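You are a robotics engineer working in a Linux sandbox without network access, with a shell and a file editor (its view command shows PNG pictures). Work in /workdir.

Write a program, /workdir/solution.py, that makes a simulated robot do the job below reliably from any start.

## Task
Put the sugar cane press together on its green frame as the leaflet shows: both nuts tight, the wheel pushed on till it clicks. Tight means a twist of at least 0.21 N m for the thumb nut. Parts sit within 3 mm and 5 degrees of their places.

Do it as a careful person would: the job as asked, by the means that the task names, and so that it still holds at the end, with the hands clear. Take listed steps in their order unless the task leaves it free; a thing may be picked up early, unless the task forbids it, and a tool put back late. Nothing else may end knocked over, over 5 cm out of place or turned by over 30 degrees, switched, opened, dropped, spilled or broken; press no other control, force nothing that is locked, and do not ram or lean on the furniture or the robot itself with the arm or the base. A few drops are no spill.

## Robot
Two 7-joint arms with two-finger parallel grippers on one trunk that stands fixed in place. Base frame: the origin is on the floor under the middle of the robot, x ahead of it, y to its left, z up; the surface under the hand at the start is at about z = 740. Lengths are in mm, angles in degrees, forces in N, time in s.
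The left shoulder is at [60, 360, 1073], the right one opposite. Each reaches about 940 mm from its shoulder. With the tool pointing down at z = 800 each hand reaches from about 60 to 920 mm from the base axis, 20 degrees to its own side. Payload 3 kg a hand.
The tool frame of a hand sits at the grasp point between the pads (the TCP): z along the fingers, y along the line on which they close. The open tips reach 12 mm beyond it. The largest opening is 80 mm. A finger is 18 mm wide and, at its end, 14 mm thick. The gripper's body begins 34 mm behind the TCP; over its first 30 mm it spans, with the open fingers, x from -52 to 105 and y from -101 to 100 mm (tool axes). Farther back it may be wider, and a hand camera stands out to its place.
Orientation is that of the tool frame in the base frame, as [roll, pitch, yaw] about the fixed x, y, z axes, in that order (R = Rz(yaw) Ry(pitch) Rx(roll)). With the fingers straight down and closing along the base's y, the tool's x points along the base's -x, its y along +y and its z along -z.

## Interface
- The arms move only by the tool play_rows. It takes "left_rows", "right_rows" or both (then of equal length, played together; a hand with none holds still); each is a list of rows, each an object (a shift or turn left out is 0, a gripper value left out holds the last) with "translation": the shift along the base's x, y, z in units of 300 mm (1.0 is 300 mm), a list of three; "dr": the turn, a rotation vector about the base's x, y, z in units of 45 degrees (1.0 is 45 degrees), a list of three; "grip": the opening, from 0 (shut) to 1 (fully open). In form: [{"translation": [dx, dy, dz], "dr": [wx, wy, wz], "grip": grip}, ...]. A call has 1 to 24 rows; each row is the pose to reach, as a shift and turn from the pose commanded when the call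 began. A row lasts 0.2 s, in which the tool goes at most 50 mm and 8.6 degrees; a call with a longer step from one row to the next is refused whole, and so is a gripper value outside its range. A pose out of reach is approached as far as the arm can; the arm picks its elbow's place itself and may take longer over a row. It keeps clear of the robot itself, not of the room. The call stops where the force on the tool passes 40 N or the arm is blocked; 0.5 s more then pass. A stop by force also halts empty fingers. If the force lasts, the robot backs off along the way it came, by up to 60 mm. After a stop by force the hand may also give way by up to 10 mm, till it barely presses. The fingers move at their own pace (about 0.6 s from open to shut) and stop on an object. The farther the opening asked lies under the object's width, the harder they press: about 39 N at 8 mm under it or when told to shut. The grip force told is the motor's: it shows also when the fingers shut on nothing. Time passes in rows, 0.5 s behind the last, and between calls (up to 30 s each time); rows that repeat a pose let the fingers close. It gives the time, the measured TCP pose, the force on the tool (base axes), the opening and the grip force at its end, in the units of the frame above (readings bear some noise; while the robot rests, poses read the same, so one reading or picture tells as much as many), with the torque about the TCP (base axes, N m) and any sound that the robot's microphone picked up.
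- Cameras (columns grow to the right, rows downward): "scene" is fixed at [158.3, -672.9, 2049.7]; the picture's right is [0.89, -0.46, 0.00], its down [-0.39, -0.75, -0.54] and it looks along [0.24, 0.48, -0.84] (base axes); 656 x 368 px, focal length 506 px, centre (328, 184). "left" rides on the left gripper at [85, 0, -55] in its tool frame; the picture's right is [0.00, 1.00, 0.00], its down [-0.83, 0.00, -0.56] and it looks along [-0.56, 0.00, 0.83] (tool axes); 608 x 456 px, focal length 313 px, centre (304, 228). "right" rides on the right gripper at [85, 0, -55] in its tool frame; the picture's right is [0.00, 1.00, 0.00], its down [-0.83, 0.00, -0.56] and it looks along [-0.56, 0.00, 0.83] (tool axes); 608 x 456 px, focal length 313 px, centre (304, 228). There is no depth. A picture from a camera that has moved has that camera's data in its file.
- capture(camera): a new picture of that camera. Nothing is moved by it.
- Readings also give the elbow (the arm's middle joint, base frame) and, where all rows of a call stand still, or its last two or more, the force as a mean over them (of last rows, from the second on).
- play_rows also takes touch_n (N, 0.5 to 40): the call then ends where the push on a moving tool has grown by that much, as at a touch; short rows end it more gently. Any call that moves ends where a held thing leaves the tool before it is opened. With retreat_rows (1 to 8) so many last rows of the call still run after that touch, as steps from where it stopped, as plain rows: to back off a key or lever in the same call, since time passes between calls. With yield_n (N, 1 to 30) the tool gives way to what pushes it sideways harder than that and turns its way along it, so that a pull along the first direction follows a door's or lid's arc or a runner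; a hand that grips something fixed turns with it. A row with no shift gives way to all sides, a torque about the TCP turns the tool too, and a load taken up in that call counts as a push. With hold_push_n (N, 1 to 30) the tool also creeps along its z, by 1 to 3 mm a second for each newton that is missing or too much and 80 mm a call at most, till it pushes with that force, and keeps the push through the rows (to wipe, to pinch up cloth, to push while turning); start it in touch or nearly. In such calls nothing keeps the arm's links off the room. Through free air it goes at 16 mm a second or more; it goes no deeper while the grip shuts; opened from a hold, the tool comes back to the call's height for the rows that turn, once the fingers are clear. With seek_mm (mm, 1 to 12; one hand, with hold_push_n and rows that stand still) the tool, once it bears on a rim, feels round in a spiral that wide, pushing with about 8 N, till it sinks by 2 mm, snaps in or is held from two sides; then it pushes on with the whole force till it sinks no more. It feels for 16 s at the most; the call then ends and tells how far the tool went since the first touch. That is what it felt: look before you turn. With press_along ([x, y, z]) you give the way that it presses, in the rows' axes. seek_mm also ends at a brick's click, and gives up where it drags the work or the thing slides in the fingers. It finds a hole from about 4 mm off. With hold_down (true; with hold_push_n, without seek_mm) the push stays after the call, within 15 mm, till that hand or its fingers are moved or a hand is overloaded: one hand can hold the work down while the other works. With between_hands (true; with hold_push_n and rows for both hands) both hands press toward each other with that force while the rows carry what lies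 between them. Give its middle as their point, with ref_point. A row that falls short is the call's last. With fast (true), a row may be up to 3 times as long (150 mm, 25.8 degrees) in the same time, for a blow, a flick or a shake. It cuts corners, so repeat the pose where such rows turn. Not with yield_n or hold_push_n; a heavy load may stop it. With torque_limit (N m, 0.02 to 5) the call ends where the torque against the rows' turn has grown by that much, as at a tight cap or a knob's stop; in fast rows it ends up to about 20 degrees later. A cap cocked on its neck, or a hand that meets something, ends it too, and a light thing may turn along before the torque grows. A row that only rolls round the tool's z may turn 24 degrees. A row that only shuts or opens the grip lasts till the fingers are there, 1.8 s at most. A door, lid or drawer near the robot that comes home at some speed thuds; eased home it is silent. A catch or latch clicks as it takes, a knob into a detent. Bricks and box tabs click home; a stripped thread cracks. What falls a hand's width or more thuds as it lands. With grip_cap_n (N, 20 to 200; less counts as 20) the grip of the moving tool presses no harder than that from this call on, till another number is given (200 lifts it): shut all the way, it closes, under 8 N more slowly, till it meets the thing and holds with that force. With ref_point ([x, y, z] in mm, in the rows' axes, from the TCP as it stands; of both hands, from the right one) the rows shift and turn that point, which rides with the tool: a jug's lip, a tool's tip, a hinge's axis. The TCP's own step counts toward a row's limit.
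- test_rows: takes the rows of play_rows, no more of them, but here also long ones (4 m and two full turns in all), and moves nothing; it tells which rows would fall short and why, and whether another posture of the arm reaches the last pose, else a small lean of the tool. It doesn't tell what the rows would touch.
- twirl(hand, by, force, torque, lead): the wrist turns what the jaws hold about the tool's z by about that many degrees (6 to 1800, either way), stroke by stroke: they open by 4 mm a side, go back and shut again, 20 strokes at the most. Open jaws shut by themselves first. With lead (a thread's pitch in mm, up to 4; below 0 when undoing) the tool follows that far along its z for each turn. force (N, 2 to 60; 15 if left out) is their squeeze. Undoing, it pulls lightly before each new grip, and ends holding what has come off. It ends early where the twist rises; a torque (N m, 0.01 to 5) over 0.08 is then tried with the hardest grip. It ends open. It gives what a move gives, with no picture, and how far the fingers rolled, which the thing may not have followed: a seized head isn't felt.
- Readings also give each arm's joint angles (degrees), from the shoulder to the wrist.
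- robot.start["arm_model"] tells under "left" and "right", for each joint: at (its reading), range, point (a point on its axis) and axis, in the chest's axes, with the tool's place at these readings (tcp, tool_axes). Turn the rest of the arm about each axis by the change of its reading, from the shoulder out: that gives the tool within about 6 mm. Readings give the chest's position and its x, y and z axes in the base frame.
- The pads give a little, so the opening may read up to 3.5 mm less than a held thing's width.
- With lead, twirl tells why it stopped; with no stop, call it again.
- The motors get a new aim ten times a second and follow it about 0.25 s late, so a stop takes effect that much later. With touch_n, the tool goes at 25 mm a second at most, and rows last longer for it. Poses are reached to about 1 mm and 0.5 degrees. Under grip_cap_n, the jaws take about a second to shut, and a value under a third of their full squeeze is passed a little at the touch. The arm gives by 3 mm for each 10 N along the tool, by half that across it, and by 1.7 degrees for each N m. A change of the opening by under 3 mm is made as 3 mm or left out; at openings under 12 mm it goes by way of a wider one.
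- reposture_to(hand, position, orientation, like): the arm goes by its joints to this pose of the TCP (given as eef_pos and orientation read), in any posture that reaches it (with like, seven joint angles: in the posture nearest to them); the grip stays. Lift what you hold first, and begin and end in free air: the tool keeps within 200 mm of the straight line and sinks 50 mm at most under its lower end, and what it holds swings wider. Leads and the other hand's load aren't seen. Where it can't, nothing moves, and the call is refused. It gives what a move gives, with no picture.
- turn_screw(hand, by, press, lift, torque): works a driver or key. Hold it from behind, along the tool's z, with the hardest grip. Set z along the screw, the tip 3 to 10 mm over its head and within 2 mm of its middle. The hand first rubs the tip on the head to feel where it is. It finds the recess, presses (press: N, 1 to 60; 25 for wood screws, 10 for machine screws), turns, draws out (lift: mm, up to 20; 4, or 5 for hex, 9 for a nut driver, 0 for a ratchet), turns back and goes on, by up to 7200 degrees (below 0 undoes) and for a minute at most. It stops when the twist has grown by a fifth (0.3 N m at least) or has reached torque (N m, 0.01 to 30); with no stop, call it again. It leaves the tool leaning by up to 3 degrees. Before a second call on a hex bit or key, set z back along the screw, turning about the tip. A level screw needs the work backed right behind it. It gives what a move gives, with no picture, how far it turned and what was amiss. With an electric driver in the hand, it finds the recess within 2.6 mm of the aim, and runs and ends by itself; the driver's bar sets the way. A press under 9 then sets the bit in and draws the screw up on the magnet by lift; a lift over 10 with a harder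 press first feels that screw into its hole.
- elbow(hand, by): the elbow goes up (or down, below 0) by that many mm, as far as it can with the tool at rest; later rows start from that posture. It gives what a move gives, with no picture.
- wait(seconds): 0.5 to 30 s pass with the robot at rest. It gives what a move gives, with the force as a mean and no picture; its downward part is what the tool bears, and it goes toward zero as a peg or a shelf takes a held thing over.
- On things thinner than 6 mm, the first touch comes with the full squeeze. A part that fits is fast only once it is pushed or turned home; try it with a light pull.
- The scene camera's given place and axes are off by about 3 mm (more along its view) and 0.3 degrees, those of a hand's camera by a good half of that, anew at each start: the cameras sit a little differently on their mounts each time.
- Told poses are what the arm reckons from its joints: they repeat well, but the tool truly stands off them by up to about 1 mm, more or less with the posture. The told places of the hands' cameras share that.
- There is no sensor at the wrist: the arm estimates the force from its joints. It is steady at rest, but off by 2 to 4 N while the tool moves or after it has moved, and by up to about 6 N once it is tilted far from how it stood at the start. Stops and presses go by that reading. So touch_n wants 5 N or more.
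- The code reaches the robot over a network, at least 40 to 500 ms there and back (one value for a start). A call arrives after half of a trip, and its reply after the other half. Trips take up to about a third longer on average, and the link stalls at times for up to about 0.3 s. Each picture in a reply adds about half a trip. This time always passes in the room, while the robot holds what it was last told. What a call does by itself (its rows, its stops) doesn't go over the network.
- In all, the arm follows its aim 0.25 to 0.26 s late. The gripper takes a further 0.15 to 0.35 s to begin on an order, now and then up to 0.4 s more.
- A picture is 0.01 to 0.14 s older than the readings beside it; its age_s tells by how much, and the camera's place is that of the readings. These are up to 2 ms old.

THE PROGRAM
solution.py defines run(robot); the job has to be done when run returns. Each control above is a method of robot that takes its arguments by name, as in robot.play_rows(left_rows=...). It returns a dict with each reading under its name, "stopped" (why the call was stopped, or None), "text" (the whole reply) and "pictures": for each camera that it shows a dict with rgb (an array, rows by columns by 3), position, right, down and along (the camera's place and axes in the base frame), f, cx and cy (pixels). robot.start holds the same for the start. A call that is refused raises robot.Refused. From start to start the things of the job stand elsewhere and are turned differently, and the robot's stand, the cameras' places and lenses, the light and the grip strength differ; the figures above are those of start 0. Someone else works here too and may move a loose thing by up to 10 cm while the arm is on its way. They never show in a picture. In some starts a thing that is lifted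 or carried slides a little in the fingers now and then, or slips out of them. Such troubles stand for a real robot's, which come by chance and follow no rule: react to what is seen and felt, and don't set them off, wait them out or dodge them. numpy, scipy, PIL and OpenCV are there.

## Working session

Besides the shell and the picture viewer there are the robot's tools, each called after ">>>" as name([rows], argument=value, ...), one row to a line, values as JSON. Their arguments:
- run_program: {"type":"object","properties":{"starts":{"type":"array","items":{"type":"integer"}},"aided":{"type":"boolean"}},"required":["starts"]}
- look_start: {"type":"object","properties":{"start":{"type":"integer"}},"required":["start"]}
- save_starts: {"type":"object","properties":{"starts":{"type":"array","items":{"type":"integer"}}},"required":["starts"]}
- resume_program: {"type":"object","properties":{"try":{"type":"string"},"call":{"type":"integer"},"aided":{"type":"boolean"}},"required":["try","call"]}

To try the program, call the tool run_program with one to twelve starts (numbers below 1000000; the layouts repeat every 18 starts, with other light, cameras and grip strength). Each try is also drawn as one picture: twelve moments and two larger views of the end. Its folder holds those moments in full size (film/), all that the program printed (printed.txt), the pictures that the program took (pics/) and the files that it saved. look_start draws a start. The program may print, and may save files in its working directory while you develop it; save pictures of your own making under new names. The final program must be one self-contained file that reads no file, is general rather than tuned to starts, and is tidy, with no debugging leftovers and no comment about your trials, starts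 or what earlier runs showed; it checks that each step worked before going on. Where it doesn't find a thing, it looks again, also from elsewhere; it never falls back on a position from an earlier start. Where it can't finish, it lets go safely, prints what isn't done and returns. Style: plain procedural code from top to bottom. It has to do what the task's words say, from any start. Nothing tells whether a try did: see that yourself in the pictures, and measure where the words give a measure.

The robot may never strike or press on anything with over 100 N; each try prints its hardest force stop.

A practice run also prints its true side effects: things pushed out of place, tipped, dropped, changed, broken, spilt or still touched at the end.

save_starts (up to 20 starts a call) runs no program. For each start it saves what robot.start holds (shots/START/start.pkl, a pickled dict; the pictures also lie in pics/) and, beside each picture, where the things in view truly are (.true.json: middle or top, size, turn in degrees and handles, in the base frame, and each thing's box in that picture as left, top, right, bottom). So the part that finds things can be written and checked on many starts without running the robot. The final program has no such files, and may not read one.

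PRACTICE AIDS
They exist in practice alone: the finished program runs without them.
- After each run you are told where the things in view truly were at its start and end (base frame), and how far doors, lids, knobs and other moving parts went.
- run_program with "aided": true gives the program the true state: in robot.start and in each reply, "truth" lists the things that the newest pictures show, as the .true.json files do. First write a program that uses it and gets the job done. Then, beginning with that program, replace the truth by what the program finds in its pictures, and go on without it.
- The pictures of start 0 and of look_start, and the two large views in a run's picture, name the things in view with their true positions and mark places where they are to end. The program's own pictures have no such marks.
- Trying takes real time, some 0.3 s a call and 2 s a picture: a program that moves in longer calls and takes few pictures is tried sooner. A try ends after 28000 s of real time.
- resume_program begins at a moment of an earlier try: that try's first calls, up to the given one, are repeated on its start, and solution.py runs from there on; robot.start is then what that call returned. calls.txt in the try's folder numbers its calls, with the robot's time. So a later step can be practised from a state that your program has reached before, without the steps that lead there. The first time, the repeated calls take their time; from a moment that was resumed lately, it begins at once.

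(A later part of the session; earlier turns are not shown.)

```bash
cd /workdir && cat src/55_plan.py src/45_grips.py
```

```text
# ---------------------------------------------------------------- choosing hands, grips and postures

BACK_OFFS = (110, 50)
LIFT = [35 * Z]
AWKWARD = 7.5


def stations(cell, thing, places, stops, ways, skews=(0 * X,)):
    """The ways in which a hand can hold the thing at one of these places (pose, cost), by one of these grips.
    Open, it comes or leaves along its fingers; shut, it comes or leaves by the stops, which are shifts in the base frame."""
    what, others = KINDS[thing["kind"]], [other for other in cell["things"] if other is not thing]
    room, offers, around = room_of(cell, others), [], []
    lifts = [shift(*lift) for leg in zip(stops, [*stops[1:], 0.1 * stops[-1]]) for lift in marks_between(*leg, 30)]
    for place, _ in places:
        near = room["tree"].query_ball_point(place[:3, 3], what["model"]["radius"] + 220)
        around.append(dict(room, points=room["points"][near]))
    for grip, skew in itertools.product({grip["number"]: grip for grip in ways}.values(), skews):
        openings = grip["openings"][:1 if skew.any() else None]
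        shut, opened = hand_blocks(grip["width"]), [hand_blocks(opening) for opening, _ in openings]
        for ((place, cost), near), same in itertools.product(zip(places, around), what["alike"]):
            tool = place @ same @ grip["pose"] @ turn(*skew)
            if tool[2, 2] > 0.1 or hand_gaps(near, opened[-1], [tool], 1)[0] < 0.5:
                continue
            gap = hand_gaps(near, shut, lifts @ tool, 10).min()
            path, best = [tool @ shift(z=-back) for back in (0, 20, 50)], (np.inf, 0)
            for blocks, (opening, own_gap) in zip(opened, openings):
                if gap > 0.5 and 3 / own_gap + 4 / gap < best[0]:
                    least = min(gap, hand_gaps(near, blocks, path, 10).min())
                    best = min(best, (3 / own_gap + 4 / least if least > 0.5 else np.inf, opening), key=lambda entry: entry[0])
            if best[0] < np.inf:
                roomy = hand_gaps(near, opened[0], [tool @ shift(z=-back) for back in (70, 90, 110)], 5).min() > 3
                offers += [dict(thing=thing, grip=grip, place=place, same=same, tool=tool, opening=best[1], back=back,
                                cost=cost + grip["cost"] / 2 + np.abs(skew).sum() / 5 + best[0] + 50 / back) for back in BACK_OFFS[not roomy:]]
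    offers = sorted(offers, key=lambda offer: offer["cost"])
    return [station for arm in cell["arms"].values()
            for station in reachable(room_of(cell, others, [at_home(other_arm(cell, arm))]), arm, offers, stops[0])]


def reachable(room, arm, offers, lift):
    """Those of the first offers that this arm can reach, with its postures when backed off and when lifted; if none, of the next."""
    if not offers:
        return []
    offers, more = offers[:500], offers[500:1500]
    tools = np.array([offer["tool"] for offer in offers])
    postures, costs = postures_for(room, arm, tools)
    costs += (-arm["side"] * tools[:, 1, 3]).clip(0) / 250
    backs = np.array([shift(z=-offer["back"]) for offer in offers])
    ends = [solve_arm(arm, moved, postures, 12, 100) for moved in (tools @ backs, shift(*lift) @ tools)]
    costs += sum(posture_costs(room, arm, *end) for end in ends) / 4
    costs += [2 * arm["failures"].count((offer["thing"]["kind"], offer["grip"]["number"])) for offer in offers]
    return [dict(offer, arm=arm, cost=offer["cost"] + cost, backed=backed, lifted=lifted)
            for offer, cost, backed, lifted in zip(offers, costs, ends[0][0], ends[1][0]) if cost < np.inf] or reachable(room, arm, more, lift)


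def pick_stations(cell, thing):
    """The ways to pick the thing up; if there is no easy one, also by its spare grips and with the hand askew."""
    what, places = KINDS[thing["kind"]], [(thing["pose"], 0)]
    found = stations(cell, thing, places, LIFT, what["grips"] + what["spare"] * thing["fallen"])
    if min([station["cost"] for station in found], default=np.inf) > AWKWARD:
        found += stations(cell, thing, places, LIFT, what["grips"] + what["spare"], what["skews"])
    return found


def seat_stations(cell, thing, seat, ways=None):
    what, seat = KINDS[thing["kind"]], cell["frame"]["pose"] @ seat
    return stations(cell, thing, [(seat @ let, cost) for let, cost in what["lets"]], what["stops"] @ seat[:3, :3].T,
                    [grip for grip in ways or what["grips"] if grip["seats"]])


def cheapest(found):
    """The cheapest station for each hand and grip, the best first."""
    best = {}
    for station in sorted(found, key=lambda station: station["cost"]):
        best.setdefault((station["arm"]["hand"], station["grip"]["number"]), station)
    return best


def best_plan(plans):
    return min(filter(None, plans), key=lambda plan: plan["cost"], default=None)


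def direct_plan(picks, puts):
    """The best pick and put by the same hand and grip, if there is one."""
    puts = cheapest(puts)
    pairs = [(pick, puts[key]) for key, pick in cheapest(picks).items() if key in puts]
    return best_plan(dict(pick=pick, put=put, cost=pick["cost"] + put["cost"] + np.abs(pick["lifted"] - put["lifted"])[2:6].sum() / 150)
                     for pick, put in pairs)


def handover_plan(cell, picks, puts):
    """The best pick by one hand and put by the other, with the way in which they meet, if there is one."""
    pairs = [(pick, put) for pick in cheapest(picks).values() for put in cheapest(puts).values() if pick["arm"] is not put["arm"]]
    plans = []
    for pick, put in sorted(pairs, key=lambda pair: pair[0]["cost"] + pair[1]["cost"])[:150]:
        giver = np.vstack([hand_skin(opening) for opening in (pick["grip"]["width"], pick["opening"])])
        for same in KINDS[pick["thing"]["kind"]]["alike"]:
            between = inverse(pick["grip"]["pose"]) @ inverse(pick["same"]) @ same @ put["grip"]["pose"]
            path = [between @ shift(z=-back) for back in (0, 25, 60)] + [shift(z=back) @ between for back in (25, 60)]
            gap = block_gaps(hand_blocks(put["grip"]["openings"][0][0]), path, giver, 15).min()
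            meeting = gap > 3 and meeting_for(cell, pick, put["arm"], between)
            if meeting:
                plans.append(dict(pick=pick, put=put, meeting=meeting, cost=pick["cost"] + put["cost"] + meeting["cost"] + 12 / gap + 4))
        if len(plans) >= 4:
            break
    return best_plan(plans)


def meeting_for(cell, pick, taker, between):
    """Where two hands can meet, as low as may be, if the taker's tool stands like this to the giver's."""
    thing, giver = pick["thing"], pick["arm"]
    left, right = (Z, between[:3, 2])[::giver["side"]]
    across = unit(right - left + 1e-3 * X)
    up = unit(np.cross(np.cross(across, -left - right + 1e-3 * (X + Y)), across))
    level = np.eye(4)
    level[:3, :3] = np.cross(across, up), across, up
    spots = apply(cell["frame"]["pose"], box((-160, -20, 120), (-320, -210, 0, 210, 320), (130, 200, 270, 340)))
    gives = np.array([shift(*spot) @ turn(*angles) @ level for spot in spots for angles in box((0, 30, -30), (0, -35), (0,))])
    room = room_of(cell, [other for other in cell["things"] if other is not thing])
    blocks = [(tool @ shift(z=-back) @ pose, half) for tool in (np.eye(4), between) for back in (0, 90) for pose, half in hand_blocks(50)[4:]]
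    gives = gives[hand_gaps(room, blocks + part_blocks(KINDS[thing["kind"]]["model"], inverse(pick["grip"]["pose"])), gives, 30) > 25]
    if not len(gives):
        return None
    (give, give_costs), (take, take_costs) = postures_for(room, giver, gives), postures_for(room, taker, gives @ between)
    (ones, radii), (others, _) = arm_balls(giver, give), arm_balls(taker, take)
    gaps = (np.linalg.norm(ones[:, :, None] - others[:, None], axis=3) - radii - radii[:, None]).min((1, 2))
    backed, reached = solve_arm(taker, gives @ between @ shift(z=-BACK_OFFS[0]), take, 12, 100)
    detours = np.linalg.norm(gives[:, :2, 3] - thing["pose"][:2, 3], axis=1) / 250 + (gives[:, 2, 3] - cell["table"]["z"]) / 50
    costs = give_costs + take_costs + posture_costs(room, taker, backed, reached) / 4 + 60 / gaps.clip(25) + detours
    k = np.where(gaps > 25, costs, np.inf).argmin()
    return dict(cost=costs[k], give=give[k], backed=backed[k], between=between) if gaps[k] > 25 and costs[k] < np.inf else None


def free_places(cell, thing, rest):
    """Places on the table, away from the press, where the thing could be put down lying like this: (pose, cost)."""
    what, frame = KINDS[thing["kind"]], cell["frame"]["pose"]
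    flat = cKDTree(room_of(cell, [other for other in cell["things"] if other is not thing])["points"][:, :2])
    local = box(np.arange(-220, 260, 15), np.arange(-480, 530, 15), (0,))
    spots, span = apply(frame, local), np.linalg.norm(apply(rest, what["model"]["corners"])[:, :2], axis=1).max()
    free = np.minimum(flat.query(spots[:, :2])[0], spots[:, 0] - cell["table"]["low"][0] - 15) - span
    costs = 40 / free.clip(8, 70) + np.linalg.norm(spots - thing["pose"][:3, 3], axis=1) / 400
    costs[(free < 8) | ((np.abs(local[:, 1] - 10) < 190) & (local[:, 0] > -140))] = np.inf
    for spot in cell["keep_free"]:
        costs[np.linalg.norm(spots - spot, axis=1) < 130 + span] = np.inf
    places = []
    while len(places) < 24 and costs.min() < np.inf:
        spot = spots[costs.argmin()]
        places += [(shift(*spot) @ turn(z=yaw) @ rest, costs.min()) for yaw in range(0, 360 // min(len(what["alike"]), 2), 45)]
        costs[np.linalg.norm(spots - spot, axis=1) < 130] = np.inf
    return places


def free_cradles(cell, roller):
    """The places on the rollers' rest that nothing lies in: (pose, cost)."""
    room = room_of(cell, [other for other in cell["things"] if other is not roller and other["kind"] != "rest"])
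    cradles = [rest["pose"] @ turn(z=yaw) @ shift(x, 0, 36) for rest in cell["things"] if rest["kind"] == "rest"
               for yaw in (0, 180) for x in (39, -39)]
    return [(pose, -5) for pose in cradles if room["tree"].query(apply(pose, KINDS[roller["kind"]]["model"]["skin"]))[0].min() > 5]


def places_for(cell, thing):
    """Lists of places where the part may be put down, one list for each way in which it may lie there: as it usually does;
    the guard on either face, or aslant so that it sinks on to its funnel; a small fallen part also on its side or its head."""
    what = KINDS[thing["kind"]]
    lies = what["falls"] if thing["fallen"] and what["model"]["radius"] < 40 else what["rests"][:1]
    if "roller" in thing["kind"]:
        return [free_cradles(cell, thing) + free_places(cell, thing, resting(what["model"]))]
    if thing["kind"] == "guard":
        lies = (what["rests"][0], 0), (what["rests"][1], 3), (resting(what["model"], turn(y=-45)), 3)
        return [[(place, cost + more) for lie, more in lies for place, cost in free_places(cell, thing, lie)]]
    return [free_places(cell, thing, lie) for lie in lies]


def park_plan(cell, thing, lies=4):
    """The best way to put the thing down elsewhere, so that it can be taken from there when its turn comes.
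    So many of the ways in which it can lie are tried."""
    picks = list(cheapest(pick_stations(cell, thing)).values())[:40 if thing["fallen"] or thing["kind"] == "guard" else 8]
    later, seat = at_its_turn(cell, thing)
    puts = cheapest(seat_stations(later, thing, seat))
    ways, later_ways = [pick["grip"] for pick in picks], [put["grip"] for put in list(puts.values())[:4]]
    for places in places_for(cell, thing)[:lies] if picks else []:
        onward = [s for s in stations(later, thing, places, LIFT, later_ways) if (s["arm"]["hand"], s["grip"]["number"]) in puts]
        if not onward or thing["kind"] == "guard":
            onward += [dict(s, cost=s["cost"] + 6) for s in stations(later, thing, places, LIFT, ways)]
        places = [(place, cost + min(s["cost"] for s in onward if s["place"] is place))
                  for place, cost in places if any(s["place"] is place for s in onward)]
        plan = direct_plan(picks, stations(cell, thing, places, LIFT, ways))
        if plan:
            return dict(plan, aside=True)
    return None


def at_its_turn(cell, thing):
    """The cell as it will be when this part's turn comes, and the part's seat."""
    earlier = STEPS[:PARTS.index(thing["kind"])]
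    things = [other for other in cell["things"] if other is thing or other["kind"] not in dict(earlier)]
    things += [dict(kind=name, pose=cell["frame"]["pose"] @ seat) for name, seat in earlier]
    return dict(cell, things=things), dict(STEPS)[thing["kind"]]


def seat_plan(cell, things, seat):
    """The best way to get one of these like things into the seat."""
    picks, puts = [pick for thing in things for pick in pick_stations(cell, thing)], seat_stations(cell, things[0], seat)
    return direct_plan(picks, puts) or handover_plan(cell, picks, puts)


def lies_badly(cell, thing):
    """Whether a part lies in the way of the work, or will be hard to get at when its turn comes."""
    x, y, _ = apply(inverse(cell["frame"]["pose"]) @ thing["pose"], KINDS[thing["kind"]]["model"]["skin"]).T
    if ((np.abs(x + 33) < 80) & (np.abs(y) < 70)).any():
        return True
    later, seat = at_its_turn(cell, thing)
    plan = seat_plan(later, [thing], seat)
    return not plan or plan["pick"]["cost"] > AWKWARD or ("meeting" in plan and thing["kind"] != "guard")


def freeing_plan(cell, thing, seat):
    """For a part that can't be fitted from where it lies: the way to move a loose part that keeps the hands from its seat
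    or from it, or else to move the part itself."""
    for spot, ways_in in (((cell["frame"]["pose"] @ seat)[:3, 3], lambda room: seat_stations(room, thing, seat)),
                          (thing["pose"][:3, 3], lambda room: pick_stations(room, thing))):
        near = sorted((other for other in loose_things(cell, PARTS) if other is not thing), key=lambda other: np.linalg.norm(other["pose"][:3, 3] - spot))
        things = cell["things"]
        for blocker in [] if ways_in(cell) else near[:4]:
            things = [other for other in things if other is not blocker]
            if ways_in(dict(cell, things=things)):
                return park_plan(dict(cell, keep_free=[spot]), blocker)
    return park_plan(cell, thing)


def held_plan(cell, arm, seat=None):
    """The best way to seat the part as the hand now holds it or, without a seat, to put it down: if need be, as it hangs."""
    thing, ways = arm["load"], [dict(arm["grip"], pose=inverse(arm["hold"]))]
    if seat is not None:
        return best_plan(put for put in seat_stations(cell, thing, seat, ways) if put["arm"] is arm)
    hanging = free_places(cell, thing, resting(KINDS[thing["kind"]]["model"], thing["pose"]))
    places = sum(places_for(cell, thing), [(thing["came_from"], 10 * thing["fallen"])] + [(place, cost + 15) for place, cost in hanging])
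    return best_plan(put for put in stations(cell, thing, places, LIFT, ways) if put["arm"] is arm)


# ---------------------------------------------------------------- how the parts are held, and where they go

X, Y, Z = np.eye(3)


def grips(points, closing, toward, width, lean=0, cost=0.0, short=0.0, seats=True):
    """Tool poses in a part's axes. The fingers close along one axis and point along another, or lean up to so far about
    the first; the TCP stays short of the point by so much. seats: whether the part can be fitted with such a grip."""
    found = []
    for point, side, angle in itertools.product(points, BOTH, range(-lean, lean + 1, 15)):
        pose = shift(*point)
        pose[:3, :3] = np.c_[np.cross(side * closing, toward), side * closing, toward]
        found.append(dict(pose=pose @ turn(y=angle) @ shift(z=-short), width=width, cost=cost + (angle / 30) ** 2, seats=seats))
    return found


def handling(name, ways, stops, lets, spare=(), skews=((0,), (0,)), slacks=(14, 9, 5)):
    """ways: the grips; each gets the openings that clear the part, with the gap left. stops: the way that it comes
    to its seat; at the first and the last the camera lines it up. lets: where it may be let go of, from its seat, each with a cost.
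    spare: more grips, for a part that has fallen or is hemmed in. skews: how far the hand may then stand askew
    about its x and z, since the closing jaws turn the part."""
    path, skin = [shift(z=-back) for back in (0, 6, 15, 30)], KINDS[name]["model"]["skin"]
    for number, way in enumerate([*ways, *spare]):
        gaps = [(opening, block_gaps(hand_blocks(opening), way["pose"] @ path, skin, 8).min())
                for opening in np.unique(np.minimum(way["width"] + np.array(slacks), 80))[::-1]]
        way.update(number=number, openings=[(opening, gap) for opening, gap in gaps if gap > 1])
    KINDS[name].update(grips=[way for way in ways if way["openings"]], stops=stops, lets=lets, skews=box(skews[0], (0,), skews[1]),
                       spare=[dict(way, cost=way["cost"] + 3, seats=False) for way in spare if way["openings"]])


def heights(*values):
    return [value * Z for value in values]


def drops(*values):
    return [(shift(z=value), value / 10) for value in values]


def spare_bearing_grips(height):
    return (grips([(0, 0, 10)], Y, X, 21, 30, short=4) + grips([(0, 0, 10)], X, Y, 36, 30, short=4)
            + grips([(0, 0, height)], Y, -Z, 21, 38, short=4) + grips([(0, 0, height - 2)], X, -Z, 36, 38, short=4))


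def describe_handling():
    handling("pan", grips([(-73.3, 0, 21)], X, -Z, 3, 30) + grips([(45, 47.3, 21), (-45, 47.3, 21)], Y, -Z, 3, 30, 1.5),
             [52 * Z - 100 * X, *heights(52, 16)], drops(0), grips([(0, 47.3, 21)], Y, -Z, 3, 45) + grips([(-73.3, 25, 21), (-73.3, -25, 21)], X, -Z, 3, 45))
    handling("strainer", grips([(0, 0, 30)], X, -Z, 7.8, 30), [48 * Z - 100 * X, 35 * Z],
             [(shift(x=tilt / 4 - 58) @ turn(y=-tilt) @ shift(x=58), tilt / 10) for tilt in (9, 12, 15, 18)],
             grips([(0, 0, 29)], Y, -Z, 31.4, 60, short=3) + grips([(-45, 38.5, -3), (0, 38.5, -3), (45, 38.5, -3)], Y, Z, 2, 15),
             ((0, 12, -12), (0,)), (34, 14))
    for name, stops in (("plain roller", heights(132, 14)), ("drive roller", heights(81, 14))):
        handling(name, grips([(0, 12, 3)], X, -Z, 48.6, 30) + grips([(0, 0, 3), (0, 22, 3)], X, -Z, 48.6, 30, 0.5), stops, drops(0),
                 grips([(0, -20, 3), (0, 0, 3), (0, 22, 3)], X, -Z, 48.6, 60) + grips([(0, 0, 25.5)], Y, -Z, 70))
    skews = (0, 14, -14), (0, 10, -10, 20, -20)
    handling("bronze bearing", grips(box((5, -5), (0,), (38, 41)), Y, -Z, 21, 45, short=4)
             + grips([(0, 0, 36)], X, -Z, 36, 45, 1, 4, False), heights(113, 83), drops(0, 4, 8), spare_bearing_grips(38), skews)
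    handling("nylon bearing", grips([(0, 0, 23)], Y, -Z, 21, 45, short=4) + grips([(7, 0, 23), (-7, 0, 23)], Y, -Z, 21, 45, 1, 4)
             + grips([(0, 0, 20)], X, -Z, 36, 45, 1, 4, False), heights(65, 34), drops(0, 4, 8, 12),
             spare_bearing_grips(22) + grips([(0, 0, 9)], Y, Z, 21, 45, short=4) + grips([(0, 0, 9)], X, Z, 36, 45, short=4), skews)
    funnel = [way for a in range(0, 180, 45) for way in grips([(-15, 0, 0)], turn(x=a)[:3, 1], X, 38, 30, 3, 4)]
    handling("guard", grips([(0, 0, 44)], X, -Z, 5, 30) + grips([(0, 25, 44), (0, -25, 44)], X, -Z, 5, 30, 0.7) + funnel
             + grips([(1, 0, 31.3)], Z, -X, 37.4, 45, 0.5, 4) + grips([(1, 38.8, 0)], Y, -X, 52.4, 45, 0.5, 4),
             [72 * Z - 15 * X, 64 * Z - X], drops(0, 5, 10), grips([(0, 59, 0), (0, 59, 30), (0, 59, -30)], X, -Y, 5, 30))
    handling("top plate", grips([(0, 0, 20)], X, -Z, 14, 30, short=4), heights(38, 29), drops(0),
             grips([(0, 0, 20)], Y, -Z, 56, 45, short=4) + grips([(0, 0, 0), (0, 50, 0)], X, Z, 76, 15) + grips([(0, 70, 4)], Z, -Y, 8, 30)
             + grips([(30, 0, 4), (30, 50, 4), (30, -50, 4)], Z, -X, 8, 30))
    handling("nut", grips([(0, 0, 15.5)], Y, -Z, 29.2) + grips([(0, 0, 11)], Y, -Z, 29.2, 45, 1, 6.5, False), heights(22, 13), drops(8),
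             grips([(0, 0, 8)], Y, Z, 29.2, 45, short=6.5) + grips([(0, 0, 10.5)], Y, X, 29.2, 15, short=2)
             + grips([(0, 0, 11)], Y, -Z, 29.2, 23, short=6.5), ((0, 7, -7, 14, -14), (0, 15)))
    spokes = [way for a in range(0, 360, 60) for toward in (Z, -Z) for way in grips([turn(z=a)[:3, 0] * 42 + 5.8 * Z], turn(z=a)[:3, 1], toward, 7.6, 15, short=5)]
    handling("wheel", [way for a in range(0, 180, 30) for way in grips([(0, 0, 22)], turn(z=a)[:3, 1], -Z, 30.2, 15, short=4)
                       if way["pose"][0, 0] < 0.1], heights(70, 27), [(turn(z=a - 90), abs(a) / 200) for a in range(-150, 181, 30)], spokes)


describe_handling()

# The leaflet's steps, in its order: the part and its seat in the frame's axes.
STEPS = [("pan", shift(-36, 0, 10.7)), ("strainer", shift(-36, 0, 15)), ("plain roller", shift(z=84)),
         ("bronze bearing", shift(0, 63, 85.8)), ("bronze bearing", shift(0, -63, 85.8)), ("drive roller", shift(z=135.5)),
         ("nylon bearing", shift(0, 63, 134.3)), ("nylon bearing", shift(0, -63, 134.3)), ("guard", shift(-43.1, 0, 110.7)),
         ("top plate", shift(z=164)), ("nut", shift(-26, 63, 172)), ("nut", shift(26, -63, 172)),
         ("wheel", shift(0.3, -84.3, 135.8) @ turn(x=90))]
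PARTS = [name for name, _ in STEPS]
```

```bash
cd /workdir && ls runs/024_start71 | head -30; grep -n "" runs/024_start71/log.txt | cut -c1-230 | sed -n '150,230p'
```

```text
calls.txt
film
film.png
h022.pkl
h030.pkl
h045.pkl
h051.pkl
h065.pkl
h071.pkl
h086.pkl
h092.pkl
h094.pkl
h097.pkl
h099.pkl
h101.pkl
h116.pkl
h127.pkl
h130.pkl
h132.pkl
h169.pkl
h173.pkl
h175.pkl
h178.pkl
h193.pkl
h201.pkl
h203.pkl
h206.pkl
h221.pkl
h228.pkl
h230.pkl
150:[228 470s]   hold bronze bearing [ 0.9 -0.1  0.8  0.1 -2.8  0.7] 0.66 true[ 1.1 -0.6  1.6] tilt0
151:[228 470s]    frame [-0.3  1.5  1.1] [ 0.2  0.1 -0.1] 0.67
152:[230 473s]   hold bronze bearing [-0. -0.  0. -0. -0.  0.] 0.65 true[0.8 0.1 1.3] tilt3
153:[230 473s]    frame [-0.4  1.5  0.9] [ 0.2  0.1 -0.2] 0.65
154:[233 477s]   hold bronze bearing [-0. -0. -0.  0.  0.  0.] 0.68 true[0.3 0.1 2.2] tilt3
155:[233 477s]    frame [-0.4  1.5  0.8] [ 0.2  0.1 -0.2] 0.64
156:[235 484s]  ! play_rows left {'touch_n': 7} stopped in row 14 (left hand): the force on the tool changed by as much as was asked; the commanded pose now lies on the row's line, as far along as the tool got [] F [0.7, -1.6, -2.
157:[235 484s] short 39.12 [ 0.3 -0.7 39.1]
158:[236 487s] short -0.28 [ 0.3  0.1 -0.3]
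159:[236 487s] fast True
160:[239 489s]    frame [-0.9  1.6  0.8] [ 0.2  0.2 -0.2] 0.58
161:[239 489s]   seat bronze bearing [-0.9 -0.2  0.4 -0.  -0.4 -0.2] 0.61 true[1.1 1.5 0.8] tilt0
162:[239 489s] PLAN drive roller l#2 c1.7 o14 b110 t15 > l#2 c1.7 o14 b110 t30 cpu207
163:[243 498s]   again drive roller [-0.5  0.1 -1.2  0.1 -0.  -0.3] 0.63 true[-0.   1.   1.3] tilt90
164:[243 498s]   again drive roller [-0.  -0.  -0.3 -0.   0.   0. ] 0.62 true[0.  1.1 1.6] tilt90
165:[245 504s]   again drive roller [ 0.1 -0.2  0.7 -0.   0.   0.1] 0.6 true[-0.1  1.3  0.9] tilt90
166:[245 504s]   again drive roller [-0.   0.2 -0.1  0.3 -0.  -0.1] 0.59 true[-0.1  1.1  1. ] tilt90
167:[249 510s]   hold drive roller [-0.6 -0.1 -0.3 -0.   0.4  0.3] 0.54 true[0.7 1.4 0.1] tilt90
168:[256 520s]   hold drive roller [-0.2 -0.   3.3 -0.  -0.6 -0.1] 0.58 true[1.  0.9 0.3] tilt90
169:[256 520s]    frame [-0.7  1.8  1.1] [ 0.1  0.3 -0.1] 0.71
170:[258 523s]   hold drive roller [-0.   0.   0.4 -0.   0.  -0. ] 0.65 true[0.9 1.  0.1] tilt90
171:[258 523s]    frame [-0.7  1.9  0.9] [ 0.1  0.3 -0.1] 0.67
172:[261 530s]   hold drive roller [-0. -0.  0. -0. -0. -0.] 0.58 true[0.9 0.8 0.5] tilt90
173:[261 530s]    frame [-0.6  1.8  0.8] [ 0.1  0.3 -0.2] 0.58
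174:[263 533s]   hold drive roller [-0. -0. -0.  0.  0.  0.] 0.6 true[ 0.5  0.3 -0.2] tilt90
175:[263 533s]    frame [-0.7  1.7  0.7] [ 0.1  0.3 -0.2] 0.57
176:[265 538s] short -0.7 [ 0.  -0.  -0.7]
177:[265 538s] fast True
178:[268 540s]    frame [-0.3  1.7  0.8] [ 0.2  0.1 -0.2] 0.54
179:[268 540s]   seat drive roller [-1.   0.2 -0.9  0.4  0.  -0.2] 0.63 true[1.  2.4 2.5] tilt90
180:[268 540s] PLAN nylon bearing l#4 c2.0 o14 b110 t15 > l#4 c4.7 o5 b110 t15 cpu228
181:[272 554s]   again nylon bearing [-0.5  1.9  0.9 -0.1  0.  -0.1] 0.87 true[ 0.9 -1.   0. ] tilt0
182:[272 554s]   again nylon bearing [ 0.   0.1  0.6 -0.1  0.  -0. ] 0.88 true[ 0.9 -1.1 -0.6] tilt0
183:[274 559s]   again nylon bearing [ 0.   0.3 -0.1 -0.   0.1  0.1] 0.74 true[ 0.8 -1.5 -0.5] tilt0
184:[274 559s]   again nylon bearing [-0.1 -0.5 -0.5 -0.1  0.1  0. ] 0.8 true[ 0.9 -1.   0. ] tilt0
185:[278 564s]   hold nylon bearing [ 0.1 -0.1  0.6  0.2 -0.2 -0. ] 0.78 true[ 1.  -0.8  0.3] tilt0
186:[284 576s]  ! reposture_to left {} stopped (left hand): the held thing left the tool; the commanded pose is now the measured one ['heard: thud'] F [0.1, -0.3, -1.1] w 0.0  
187:[284 576s] LOST nylon bearing from pick [ 60.9 154.2 211.9] in frame [-105.2  101.2  212.8]
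188:[284 576s] PRINT Setback: the nylon bearing is out of the fingers.
189:[293 587s]   again wheel [-1.6  0.6 -0.4 -0.   0.  -0.1] 0.75 true[0.5 1.7 0.5] tilt0
190:[293 587s]   again stand [-0.6 -0.5 -0.4 -0.1 -0.  -0. ] 0.78 
191:[293 587s]   again rest [ 0.7  0.7 -0.4  0.  -0.2 -0. ] 0.52 
192:[293 587s]   again nut [ 0.7  0.8 -0.   0.  -0.   0.1] 0.63 true[-0.9  0.3  0.4] tilt0
193:[293 587s]   again nut [ 0.6  1.1  0.6  0.  -0.   0.1] 0.72 true[ 0.   0.6 -0.4] tilt0
194:[293 587s]   again nylon bearing [-0.8  1.3  1.7 -0.1 -0.1  0.2] 0.69 true[-0.  -0.  -1.1] tilt0
195:[293 587s] RUMMAGE nylon bearing [-14.6 371.1   9.4] up [-0.  1. -0.] 0.58 true[-0.4 -0.8  2.4] tilt90 56s
196:[293 587s] PRINT Setback: the nylon bearing is out of reach.
197:[301 629s]   again rest [-0.9 -0.4  1.6 -0.1 -0.  -0.1] 0.58 true[-0.3 -0.1 -1. ] tilt0
198:[301 629s]   again nut [-2.5 -1.1 -0.   0.1 -0.  -0. ] 0.85 true[1.6 1.4 0.5] tilt0
199:[301 629s] RUMMAGE nylon bearing [-15.  370.3  11.4] up [-0.  1. -0.] 0.6 true[-0.1  0.1  0.7] tilt90 41s
200:[301 629s] PLAN nylon bearing l#68 c5.6 o14 b110 t1 ASIDE l#68 c18.2 o14 b110 t0 cpu403
201:[304 662s]   again nylon bearing [ 0.1 -0.1 -0.1 -0.8  0.6 -0.4] 0.75 true[-0.2  0.2  0.6] tilt90
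202:[304 662s]   again nylon bearing [-0.1  0.1  0.1  0.   0.2  0.2] 0.74 true[-0.1  0.2  0.5] tilt90
203:[306 667s]   again nylon bearing [-0.6  0.1 -0.  -0.3  0.4 -0. ] 0.68 true[0.5 0.1 0.4] tilt90
204:[306 667s]   again nylon bearing [ 0.7  0.2 -0.6  0.5 -0.2  0.2] 0.67 true[-0.2 -0.1  1.1] tilt90
205:[310 673s]   hold nylon bearing [ 0.2  0.1 -0.8 -0.   0.8  0.1] 0.78 true[ 0.6 -0.5  0.2] tilt90
206:[318 684s]   hold nylon bearing [ 0. -0.  0.  0. -0.  0.] 0.58 true[-0.7  0.6  0.2] tilt90
207:[320 690s]  ! play_rows left {'touch_n': 5} stopped in row 11 (left hand): the force on the tool changed by as much as was asked; the commanded pose now lies on the row's line, as far along as the tool got [] F [1.3, -0.7, 1.6
208:[323 693s]   again nylon bearing [ 0.6  1.1 -0.1  0.2 -0.6  0. ] 0.77 true[-0.4 -0.2  0.9] tilt90
209:[323 693s] PRINT Setback: the nylon bearing could not be fitted from where it lay.
210:[323 693s] PLAN nylon bearing l#73 c5.3 o14 b110 t1 ASIDE l#73 c17.0 o14 b110 t0 cpu436
211:[326 729s]   again nylon bearing [ 0.1 -0.7  0.2 -0.1  0.2  0.3] 0.63 true[-0.4  0.4  0.8] tilt90
212:[326 729s]   again nylon bearing [ 0.  -0.   0.1 -0.   0.1  0.1] 0.63 true[-0.4  0.4  0.7] tilt90
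213:[328 734s]   again nylon bearing [-0.2  0.1  0.   0.8 -0.3  0.5] 0.42 true[-0.1  0.2  0.5] tilt90
214:[328 734s]   again nylon bearing [-0.1 -0.2  0.5 -0.6  0.6 -0.6] 0.5 true[-0.1  0.5  0.2] tilt90
215:[332 740s]   hold nylon bearing [0. 0. 0. 0. 0. 0.] 0.47 true[0.3 0.3 0. ] tilt90
216:[335 744s]   hold nylon bearing [-0.6  0.   0.2  0.   0.2  0. ] 0.59 true[-0.3  0.7 -0.1] tilt90
217:[337 750s]  ! play_rows left {'touch_n': 5} stopped in row 11 (left hand): the force on the tool changed by as much as was asked; the commanded pose now lies on the row's line, as far along as the tool got [] F [0.7, -0.8, 1.4
218:[340 753s]   again nylon bearing [ 0.1 -0.3  0.8 -0.1  0.4 -0.4] 0.58 true[0.2 0.3 0.2] tilt90
219:[340 753s] PRINT Setback: the nylon bearing could not be fitted from where it lay.
220:[340 753s] PLAN nylon bearing l#72 c10.8 o14 b110 t15 HAND r#3 c5.3 o5 b110 t0 cpu463
221:[343 780s]   again nylon bearing [-0.5  0.2  0.2  0.3 -0.4  0.2] 0.59 true[ 0.7 -0.  -0.1] tilt90
222:[343 780s]   again nylon bearing [-0.1 -0.   0.   0.  -0.1  0. ] 0.59 true[ 0.7 -0.  -0.2] tilt90
223:[345 784s]   again nylon bearing [ 2.5  0.2 -1.2 -0.6  0.  -1. ] 0.53 true[-1.8  0.   1.1] tilt90
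224:[345 784s]   again nylon bearing [-2.1 -0.2  1.   0.3  0.3  0.8] 0.54 true[0.3 0.1 0.1] tilt90
225:[348 790s]  ! play_rows left {} stopped in row 5 (left hand): the held thing left the tool; the commanded pose is now the measured one [] F [1.1, -0.5, -1.5] w 26.0  
226:[348 790s] LOST nylon bearing from pick [-0.  -0.6 34.1] in frame [200.4 389.2  45.5]
227:[348 790s] PRINT Setback: the nylon bearing is out of the fingers.
228:[358 804s]   again rest [-0.5  0.1 -0.7 -0.  -0.   0.1] 0.52 true[ 0.2 -0.2 -0.3] tilt0
229:[358 804s] RUMMAGE nylon bearing [198.3 390.1  10.7] up [ 0.  1. -0.] 0.56 true[-1.5  0.8  0.9] tilt90 40s
230:[358 804s] PLAN nylon bearing l#73 c5.1 o14 b110 t1 ASIDE l#73 c17.0 o14 b110 t0 cpu534
```

```bash
cd /workdir && grep -n "" runs/024_start71/log.txt | cut -c1-260 | sed -n '84,125p'; sed -n '128,145p' runs/024_start71/calls.txt | cut -c1-260
```

```text
84:[143 313s] PRINT Setback: the arm was stopped: stopped (left hand): the force on the tool passed its limit at 48 N (the readings are from after the stop); the commanded pose is now the measured one.
85:[143 313s] PLAN plain roller l#12 c2.8 o14 b110 t15 > l#12 c3.8 o14 b110 t0 cpu153
86:[145 317s]  ! reposture_to left {} stopped (left hand): the force on the tool passed its limit at 48 N (the readings are from after the stop); the commanded pose is now the measured one [] F [0.3, -0.3, 0.2] w 63.0  
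87:[145 317s] PRINT Setback: the arm was stopped: stopped (left hand): the force on the tool passed its limit at 48 N (the readings are from after the stop); the commanded pose is now the measured one.
88:[145 317s] PLAN plain roller l#22 c2.9 o14 b110 t15 > l#22 c4.7 o9 b110 t45 cpu155
89:[147 321s]  ! reposture_to left {} stopped (left hand): the force on the tool passed its limit at 54 N (the readings are from after the stop); the commanded pose is now the measured one [] F [1.3, 0.4, 1.3] w 63.0  
90:[147 321s] PRINT Setback: the arm was stopped: stopped (left hand): the force on the tool passed its limit at 54 N (the readings are from after the stop); the commanded pose is now the measured one.
91:[147 321s] PLAN plain roller l#17 c2.9 o14 b110 t15 > l#17 c4.5 o9 b110 t45 cpu158
92:[149 325s]  ! reposture_to left {} stopped (left hand): the force on the tool passed its limit at 60 N (the readings are from after the stop); the commanded pose is now the measured one [] F [-3.8, 1.3, 3.1] w 63.0  
93:[149 325s] PRINT Setback: the arm was stopped: stopped (left hand): the force on the tool passed its limit at 60 N (the readings are from after the stop); the commanded pose is now the measured one.
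94:[149 325s] PLAN plain roller r#23 c5.9 o14 b110 t33 > r#23 c4.6 o5 b110 t47 cpu159
95:[150 328s]  ! reposture_to left {} stopped (left hand): the force on the tool passed its limit at 54 N (the readings are from after the stop); the commanded pose is now the measured one [] F [-3.0, 0.9, -0.4] w 63.0  
96:[150 328s] PRINT Setback: the arm was stopped: stopped (left hand): the force on the tool passed its limit at 54 N (the readings are from after the stop); the commanded pose is now the measured one.
97:[150 328s] PLAN plain roller l#16 c4.2 o14 b110 t33 > l#16 c7.3 o9 b110 t47 cpu162
98:[152 332s]  ! reposture_to left {} stopped (left hand): the force on the tool passed its limit at 59 N (the readings are from after the stop); the commanded pose is now the measured one [] F [-4.3, 1.3, 0.4] w 63.0  
99:[152 332s] PRINT Setback: the arm was stopped: stopped (left hand): the force on the tool passed its limit at 59 N (the readings are from after the stop); the commanded pose is now the measured one.
100:[152 332s] PLAN plain roller l#2 c6.6 o14 b110 t15 > l#2 c6.3 o14 b110 t0 cpu164
101:[154 336s]  ! reposture_to left {} stopped (left hand): the force on the tool passed its limit at 53 N (the readings are from after the stop); the commanded pose is now the measured one [] F [-4.9, 1.3, -0.8] w 63.0  
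102:[154 336s] PRINT Setback: the arm was stopped: stopped (left hand): the force on the tool passed its limit at 53 N (the readings are from after the stop); the commanded pose is now the measured one.
103:[154 336s] PLAN plain roller r#16 c4.5 o9 b110 t21 > r#16 c8.0 o9 b110 t47 cpu166
104:[155 340s]  ! reposture_to left {} stopped (left hand): the force on the tool passed its limit at 46 N (the readings are from after the stop); the commanded pose is now the measured one [] F [-3.0, -1.3, 0.0] w 63.0  
105:[155 340s] PRINT Setback: the arm was stopped: stopped (left hand): the force on the tool passed its limit at 46 N (the readings are from after the stop); the commanded pose is now the measured one.
106:[155 340s] PLAN plain roller l#23 c6.8 o9 b110 t21 > l#23 c7.2 o14 b110 t15 cpu169
107:[157 344s]  ! reposture_to left {} stopped (left hand): the force on the tool passed its limit at 50 N (the readings are from after the stop); the commanded pose is now the measured one [] F [-4.2, 2.0, -1.2] w 58.0  
108:[157 344s] PRINT Setback: the arm was stopped: stopped (left hand): the force on the tool passed its limit at 50 N (the readings are from after the stop); the commanded pose is now the measured one.
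109:[157 344s] PLAN plain roller l#12 c6.8 o14 b110 t15 > l#12 c7.8 o14 b110 t0 cpu171
110:[159 350s]  ! reposture_to left {} stopped (left hand): the force on the tool passed its limit at 40 N (the readings are from after the stop); the commanded pose is now the measured one [] F [0.2, 0.3, -0.1] w 63.0  
111:[159 350s] PRINT Setback: the arm was stopped: stopped (left hand): the force on the tool passed its limit at 40 N (the readings are from after the stop); the commanded pose is now the measured one.
112:[159 350s] PLAN plain roller l#22 c6.9 o14 b110 t15 > l#22 c8.7 o9 b110 t45 cpu174
113:[163 357s]   again plain roller [ 0.8 -0.8 -2.1  0.1  0.  -0. ] 0.57 true[-0.4  2.2  2.2] tilt90
114:[163 357s]   again plain roller [ 0.1 -0.1 -0.3 -0.1  0.  -0.1] 0.58 true[-0.6  2.3  2.5] tilt90
115:[165 362s]   again plain roller [-0.9  0.1  1.7  0.4 -0.  -0. ] 0.55 true[0.3 2.2 0.8] tilt90
116:[165 362s]   again plain roller [ 0.   0.6  0.2  0.5 -0.   0.2] 0.55 true[0.4 1.6 0.4] tilt90
117:[169 368s]   hold plain roller [-0.7  0.1  0.6 -0.   0.1  0.2] 0.51 true[-0.1  2.1  0.4] tilt92
118:[173 378s]   hold plain roller [-0. -0.  0. -0. -0. -0.] 0.45 true[0.9 2.  0.1] tilt90
119:[173 378s]    frame [-1.4  1.7  0.7] [ 0.2  0.4 -0.2] 0.65
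120:[175 381s]   hold plain roller [-0.  0.  0. -0. -0.  0.] 0.45 true[-0.1  1.9  0. ] tilt90
121:[175 381s]    frame [-1.3  1.7  0.7] [ 0.2  0.4 -0.1] 0.62
122:[178 390s]   hold plain roller [-0. -0.  0. -0. -0. -0.] 0.42 true[0.8 2.4 0.9] tilt90
123:[178 390s]    frame [-1.7  1.9  0.7] [ 0.2  0.4 -0.2] 0.59
124:[180 394s] short -0.7 [ 0.  -0.  -0.7]
125:[180 394s] fast True
128 285.0 s play_rows
129 290.5 s play_rows
130 290.6 s capture
131 293.4 s play_rows
132 293.5 s capture
133 296.0 s play_rows
134 298.9 s play_rows
135 299.9 s play_rows
136 301.5 s play_rows
137 302.7 s play_rows
138 303.9 s play_rows
139 303.9 s capture
140 307.2 s play_rows
141 309.4 s reposture_to
142 312.1 s play_rows
143 313.3 s reposture_to
144 316.0 s play_rows
145 317.2 s reposture_to
```

```bash
cd /workdir && cat src/50_room.py
```

```text
# ---------------------------------------------------------------- keeping clear of things

CARRY_GAP = 18


def hand_skin(opening):
    return np.vstack([hull_skin(corners, 7) for corners in block_corners(hand_blocks(opening))])


def room_of(cell, things, arms=()):
    """What has to be kept clear of: points on these things, on these arms and on both arms' pedestals."""
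    ball = hull_skin(box(BOTH, BOTH, BOTH), 0.4)
    points = [apply(pose, model["skin"]) for model, pose in models_of(things)]
    points += [lathe([(95, -h) for h in range(130, 340, 30)], at=arm["points"][1]) for arm in cell["arms"].values()]
    for arm in arms:
        centres, radii = arm_balls(arm, arm["posture"][None])
        points += [centre + radius * unit(ball) for centre, radius in zip(centres[0], radii)]
        points.append(apply(arm["now"], hand_skin(arm["opening"])))
    points = np.vstack(points)
    return dict(points=points, tree=cKDTree(points), table=cell["table"])


def wall_gaps(room, points):
    """How far points are from the table's top, the wall behind it and the railing at its right end."""
    table = room["table"]
    return np.min([points[..., 2] - table["z"], table["high"][0] - points[..., 0], points[..., 1] - table["low"][1]], axis=0)


def hand_gaps(room, blocks, tools, most):
    corners = np.vstack(block_corners(blocks))
    to_walls = [wall_gaps(room, apply(tool, corners)).min() for tool in tools]
    return np.minimum(to_walls, block_gaps(blocks, tools, room["points"], most))


def arm_gaps(room, arm, postures):
    centres, radii = arm_balls(arm, postures)
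    return (np.minimum(room["tree"].query(centres, distance_upper_bound=150)[0], wall_gaps(room, centres)) - radii).min(1)


def other_arm(cell, arm):
    return cell["arms"][HANDS[arm["hand"] == HANDS[0]]]


def at_home(arm):
    return dict(arm, posture=arm["home"], now=arm_chain(arm, arm["home"][None])[2][0], opening=80)


def postures_for(room, arm, tools):
    """For each tool pose, the easiest posture that keeps the arm clear, and its cost (infinite where there is none)."""
    seeds = [(0, 0, 0, 110, bend, 70, roll) for bend in (0, 70, -70) for roll in (-130, -45, 40)]
    seeds = np.array(seeds if (tools[:, 2, 2] > -0.8).any() else seeds[:3], float)
    postures, reached = solve_arm(arm, np.repeat(tools, len(seeds), 0), np.tile(seeds, (len(tools), 1)))
    costs = posture_costs(room, arm, postures, reached).reshape(len(tools), -1)
    return postures.reshape(len(tools), -1, 7)[np.arange(len(tools)), costs.argmin(1)], costs.min(1)


def posture_costs(room, arm, postures, reached):
    gaps = arm_gaps(room, arm, postures)
    return np.where(reached & (gaps > 3), strain(arm, postures)[0] + 15 / gaps.clip(3, 60), np.inf)


def route(cell, arm, goal):
    """Postures by which the arm gets to this one without coming near anything; none if there is no such way."""
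    room = room_of(cell, [thing for thing in cell["things"] if thing is not arm["load"]], [other_arm(cell, arm)])
    begin, blocks = arm["posture"], hand_blocks(arm["opening"])
    if arm["load"]:
        blocks += part_blocks(KINDS[arm["load"]["kind"]]["model"], arm["hold"])
        postures = low_route(cell, arm, goal, room, blocks)
        if postures:
            return postures
    if leg_cost(room, arm, blocks, begin, goal) < 2.5 + np.abs(goal - begin).max() / 40:
        return [goal]
    firsts = [(0, [begin])] + [(leg_cost(room, arm, blocks, begin, posture), [begin, posture]) for posture in raised(arm, begin)]
    lasts = [(0, [goal])] + [(leg_cost(room, arm, blocks, posture, goal), [posture, goal]) for posture in raised(arm, goal)]
    way = joined(room, arm, blocks, firsts, lasts)[1]
    scatter = np.random.default_rng(0).normal(size=(80, 7)) * np.linspace(10, 35, 80)[:, None]
    for detour in [arm["home"], *((begin + goal) / 2 + scatter).clip(arm["low"] + 8, arm["high"] - 8)]:
        way = way or joined(room, arm, blocks, [joined(room, arm, blocks, firsts, [(0, [detour])])], lasts)[1]
    return way[1:]


def leg_cost(room, arm, blocks, begin, end):
    """What it costs to go straight from one posture to another: the more, the nearer it comes to things."""
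    postures = np.linspace(begin, end, 3 + int(np.abs(end - begin).max() / 4))
    gaps = np.minimum(hand_gaps(room, blocks, arm_chain(arm, postures)[2], 35), arm_gaps(room, arm, postures))
    wanted = np.minimum(np.minimum(gaps[0] + 6 * np.arange(len(gaps)), gaps[-1] + 6 * np.arange(len(gaps))[::-1]), 35)
    if gaps.min() < min(8, gaps[0] - 1, gaps[-1] - 1):
        return np.inf
    return 1 + len(gaps) / 10 + (wanted - gaps).clip(0).max() / 3


def raised(arm, posture):
    """Postures that have the tool higher up than this one."""
    tools = np.array([shift(*rise) for rise in (80 * Z, 180 * Z, 300 * Z, 180 * Z + 150 * X)]) @ arm_chain(arm, posture[None])[2][0]
    postures, reached = solve_arm(arm, tools, np.tile(posture, (len(tools), 1)), relax=100)
    return postures[reached]


def joined(room, arm, blocks, firsts, lasts):
    """The cheapest way that is one of the first ways and then one of the last. A way is (cost, postures)."""
    best = np.inf, []
    for (before, first), (after, last) in itertools.product(firsts, lasts):
        if before + after + 1 < best[0]:
            best = min(best, (before + leg_cost(room, arm, blocks, first[-1], last[0]) + after, first + last), key=lambda way: way[0])
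    return best


def whole_turn(arm, goal):
    """The turn vector that takes the tool to its pose in this posture, the way round that the joints go."""
    tools = arm_chain(arm, np.linspace(arm["posture"], goal, 12))[2]
    spin = turn_vector(tools[-1] @ inverse(arm["now"]))
    same_way = spin @ sum(turn_vector(after @ inverse(before)) for before, after in zip(tools, tools[1:])) >= 0
    return spin if same_way or np.linalg.norm(spin) < 60 else spin - 360 * unit(spin)


def marks_between(one, other, spacing):
    return np.linspace(one, other, 2 + int(np.linalg.norm(other - one) / spacing))


def tools_at(carry, marks):
    """The tool's poses at marks of a carry. A mark is the place of the load's middle and the degrees turned so far."""
    return np.array([shift(*mark[:3]) @ turn(*mark[3] * carry["axis"]) @ carry["tool"] for mark in marks])


def lowest_at(carry, angle):
    """How far the load reaches below its middle when it has turned so far."""
    return -(carry["corners"] @ turn(*angle * carry["axis"])[2, :3]).min()


def fall_risk(carry, one, other):
    """A measure of the harm that a fall could do on this leg: it grows with the height, and over things or the table's edge."""
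    marks, table = marks_between(one, other, 25), carry["table"]
    heights = marks[:, 2] - table["z"] - np.linspace(lowest_at(carry, one[3]), lowest_at(carry, other[3]), len(marks))
    below = marks[:, None, :3] + carry["shadow"]
    crowded = ((ground(table, below) > table["z"] + 5) | (below[..., 0] < table["low"][0] + 20)).mean(1)
    return np.linalg.norm(other - one) * np.mean((1 + (heights / 50) ** 2) * (1 + 4 * crowded))


def low_route(cell, arm, goal, room, blocks):
    """Postures that carry the load low and over the bare table, and raise it only where it has to go up; none if it can't be done."""
    model, held = KINDS[arm["load"]["kind"]]["model"], arm["now"] @ arm["hold"]
    spin, middle = whole_turn(arm, goal), apply(held, model["middle"])
    begin, end = np.r_[middle, 0], np.r_[apply(arm_chain(arm, goal[None])[2][0] @ arm["hold"], model["middle"]), np.linalg.norm(spin)]
    carry = dict(axis=unit(spin), tool=shift(*-middle) @ arm["now"], corners=apply(held, model["corners"]) - middle,
                 shadow=lathe([(0.4 * model["radius"], 0), (model["radius"] + 20, 0)], sides=8),
                 table=with_relief(cell["table"], [thing for thing in cell["things"] if thing is not arm["load"]]))
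    steps, paths, risks, clear = (0, 60, -60, 110, -110, 160, -160, 220, -220, 290, -290), [], {}, {}
    for via, height, angle in itertools.product([begin[:3], *end[:3] + box(steps, steps, (0,))], (25, 45, 65, 85, 120, 160, 205), (0, end[3])):
        first, second = (cell["table"]["z"] + height + lowest_at(carry, turned) for turned in (0, angle))
        path = [(*begin,), (*begin[:2], first, 0), (*via[:2], second, angle), (*via[:2], *end[2:]), (*end,)]
        paths.append(list(zip(path, path[1:])))
    for leg in {leg for path in paths for leg in path}:
        risks[leg] = fall_risk(carry, *np.array(leg))
    at_ends = hand_gaps(room, blocks, tools_at(carry, [begin, end]), CARRY_GAP + 1) - 1
    for path in sorted(paths, key=lambda path: sum(risks[leg] for leg in path)):
        for k in (3, 0, 2, 1):
            if path[k] not in clear and all(clear.get(leg, True) for leg in path):
                marks = marks_between(*np.array(path[k]), 14)
                needs = np.minimum(*(gap + (np.linalg.norm(marks - mark, axis=1) - 60).clip(0) / 8 for gap, mark in zip(at_ends, (begin, end))))
                clear[path[k]] = all(hand_gaps(room, blocks, tools_at(carry, [mark]), CARRY_GAP)[0] >= min(need, CARRY_GAP) for mark, need in zip(marks, needs))
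        postures = all(clear.get(leg) for leg in path) and postures_along(room, arm, goal, carry, np.array(path))
        if postures:
            return postures
    return []


def postures_along(room, arm, goal, carry, legs):
    """Postures at short steps along the legs of a carry, if the arm can go through them smoothly and keep clear."""
    marks = np.vstack([legs[0, 0], *(marks_between(one * (1, 1, 1, 2), other * (1, 1, 1, 2), 110)[1:] / (1, 1, 1, 2)
                                     for one, other in legs if np.linalg.norm(other - one) > 6)])
    gone = np.cumsum(np.r_[0, np.linalg.norm(np.diff(marks, axis=0) * (1, 1, 1, 6), axis=1)])
    postures = arm["posture"] + gone[:, None] / max(gone[-1], 1) * (goal - arm["posture"])
    for _ in range(3):
        postures, reached = solve_arm(arm, tools_at(carry, marks), postures, 15, 0)
        postures[0], postures[-1] = arm["posture"], goal
        if not reached[1:-1].all() or arm_gaps(room, arm, postures)[1:-1].min(initial=99) < 10:
            break
        middles, halfway = (marks[1:] + marks[:-1]) / 2, (postures[1:] + postures[:-1]) / 2
        astray = np.flatnonzero([apart(tool, due)[0] > 7 for tool, due in zip(arm_chain(arm, halfway)[2], tools_at(carry, middles))])
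        if not len(astray):
            return list(postures[1:]) or [goal]
        marks, postures = np.insert(marks, astray + 1, middles[astray], 0), np.insert(postures, astray + 1, halfway[astray], 0)
    return []
```

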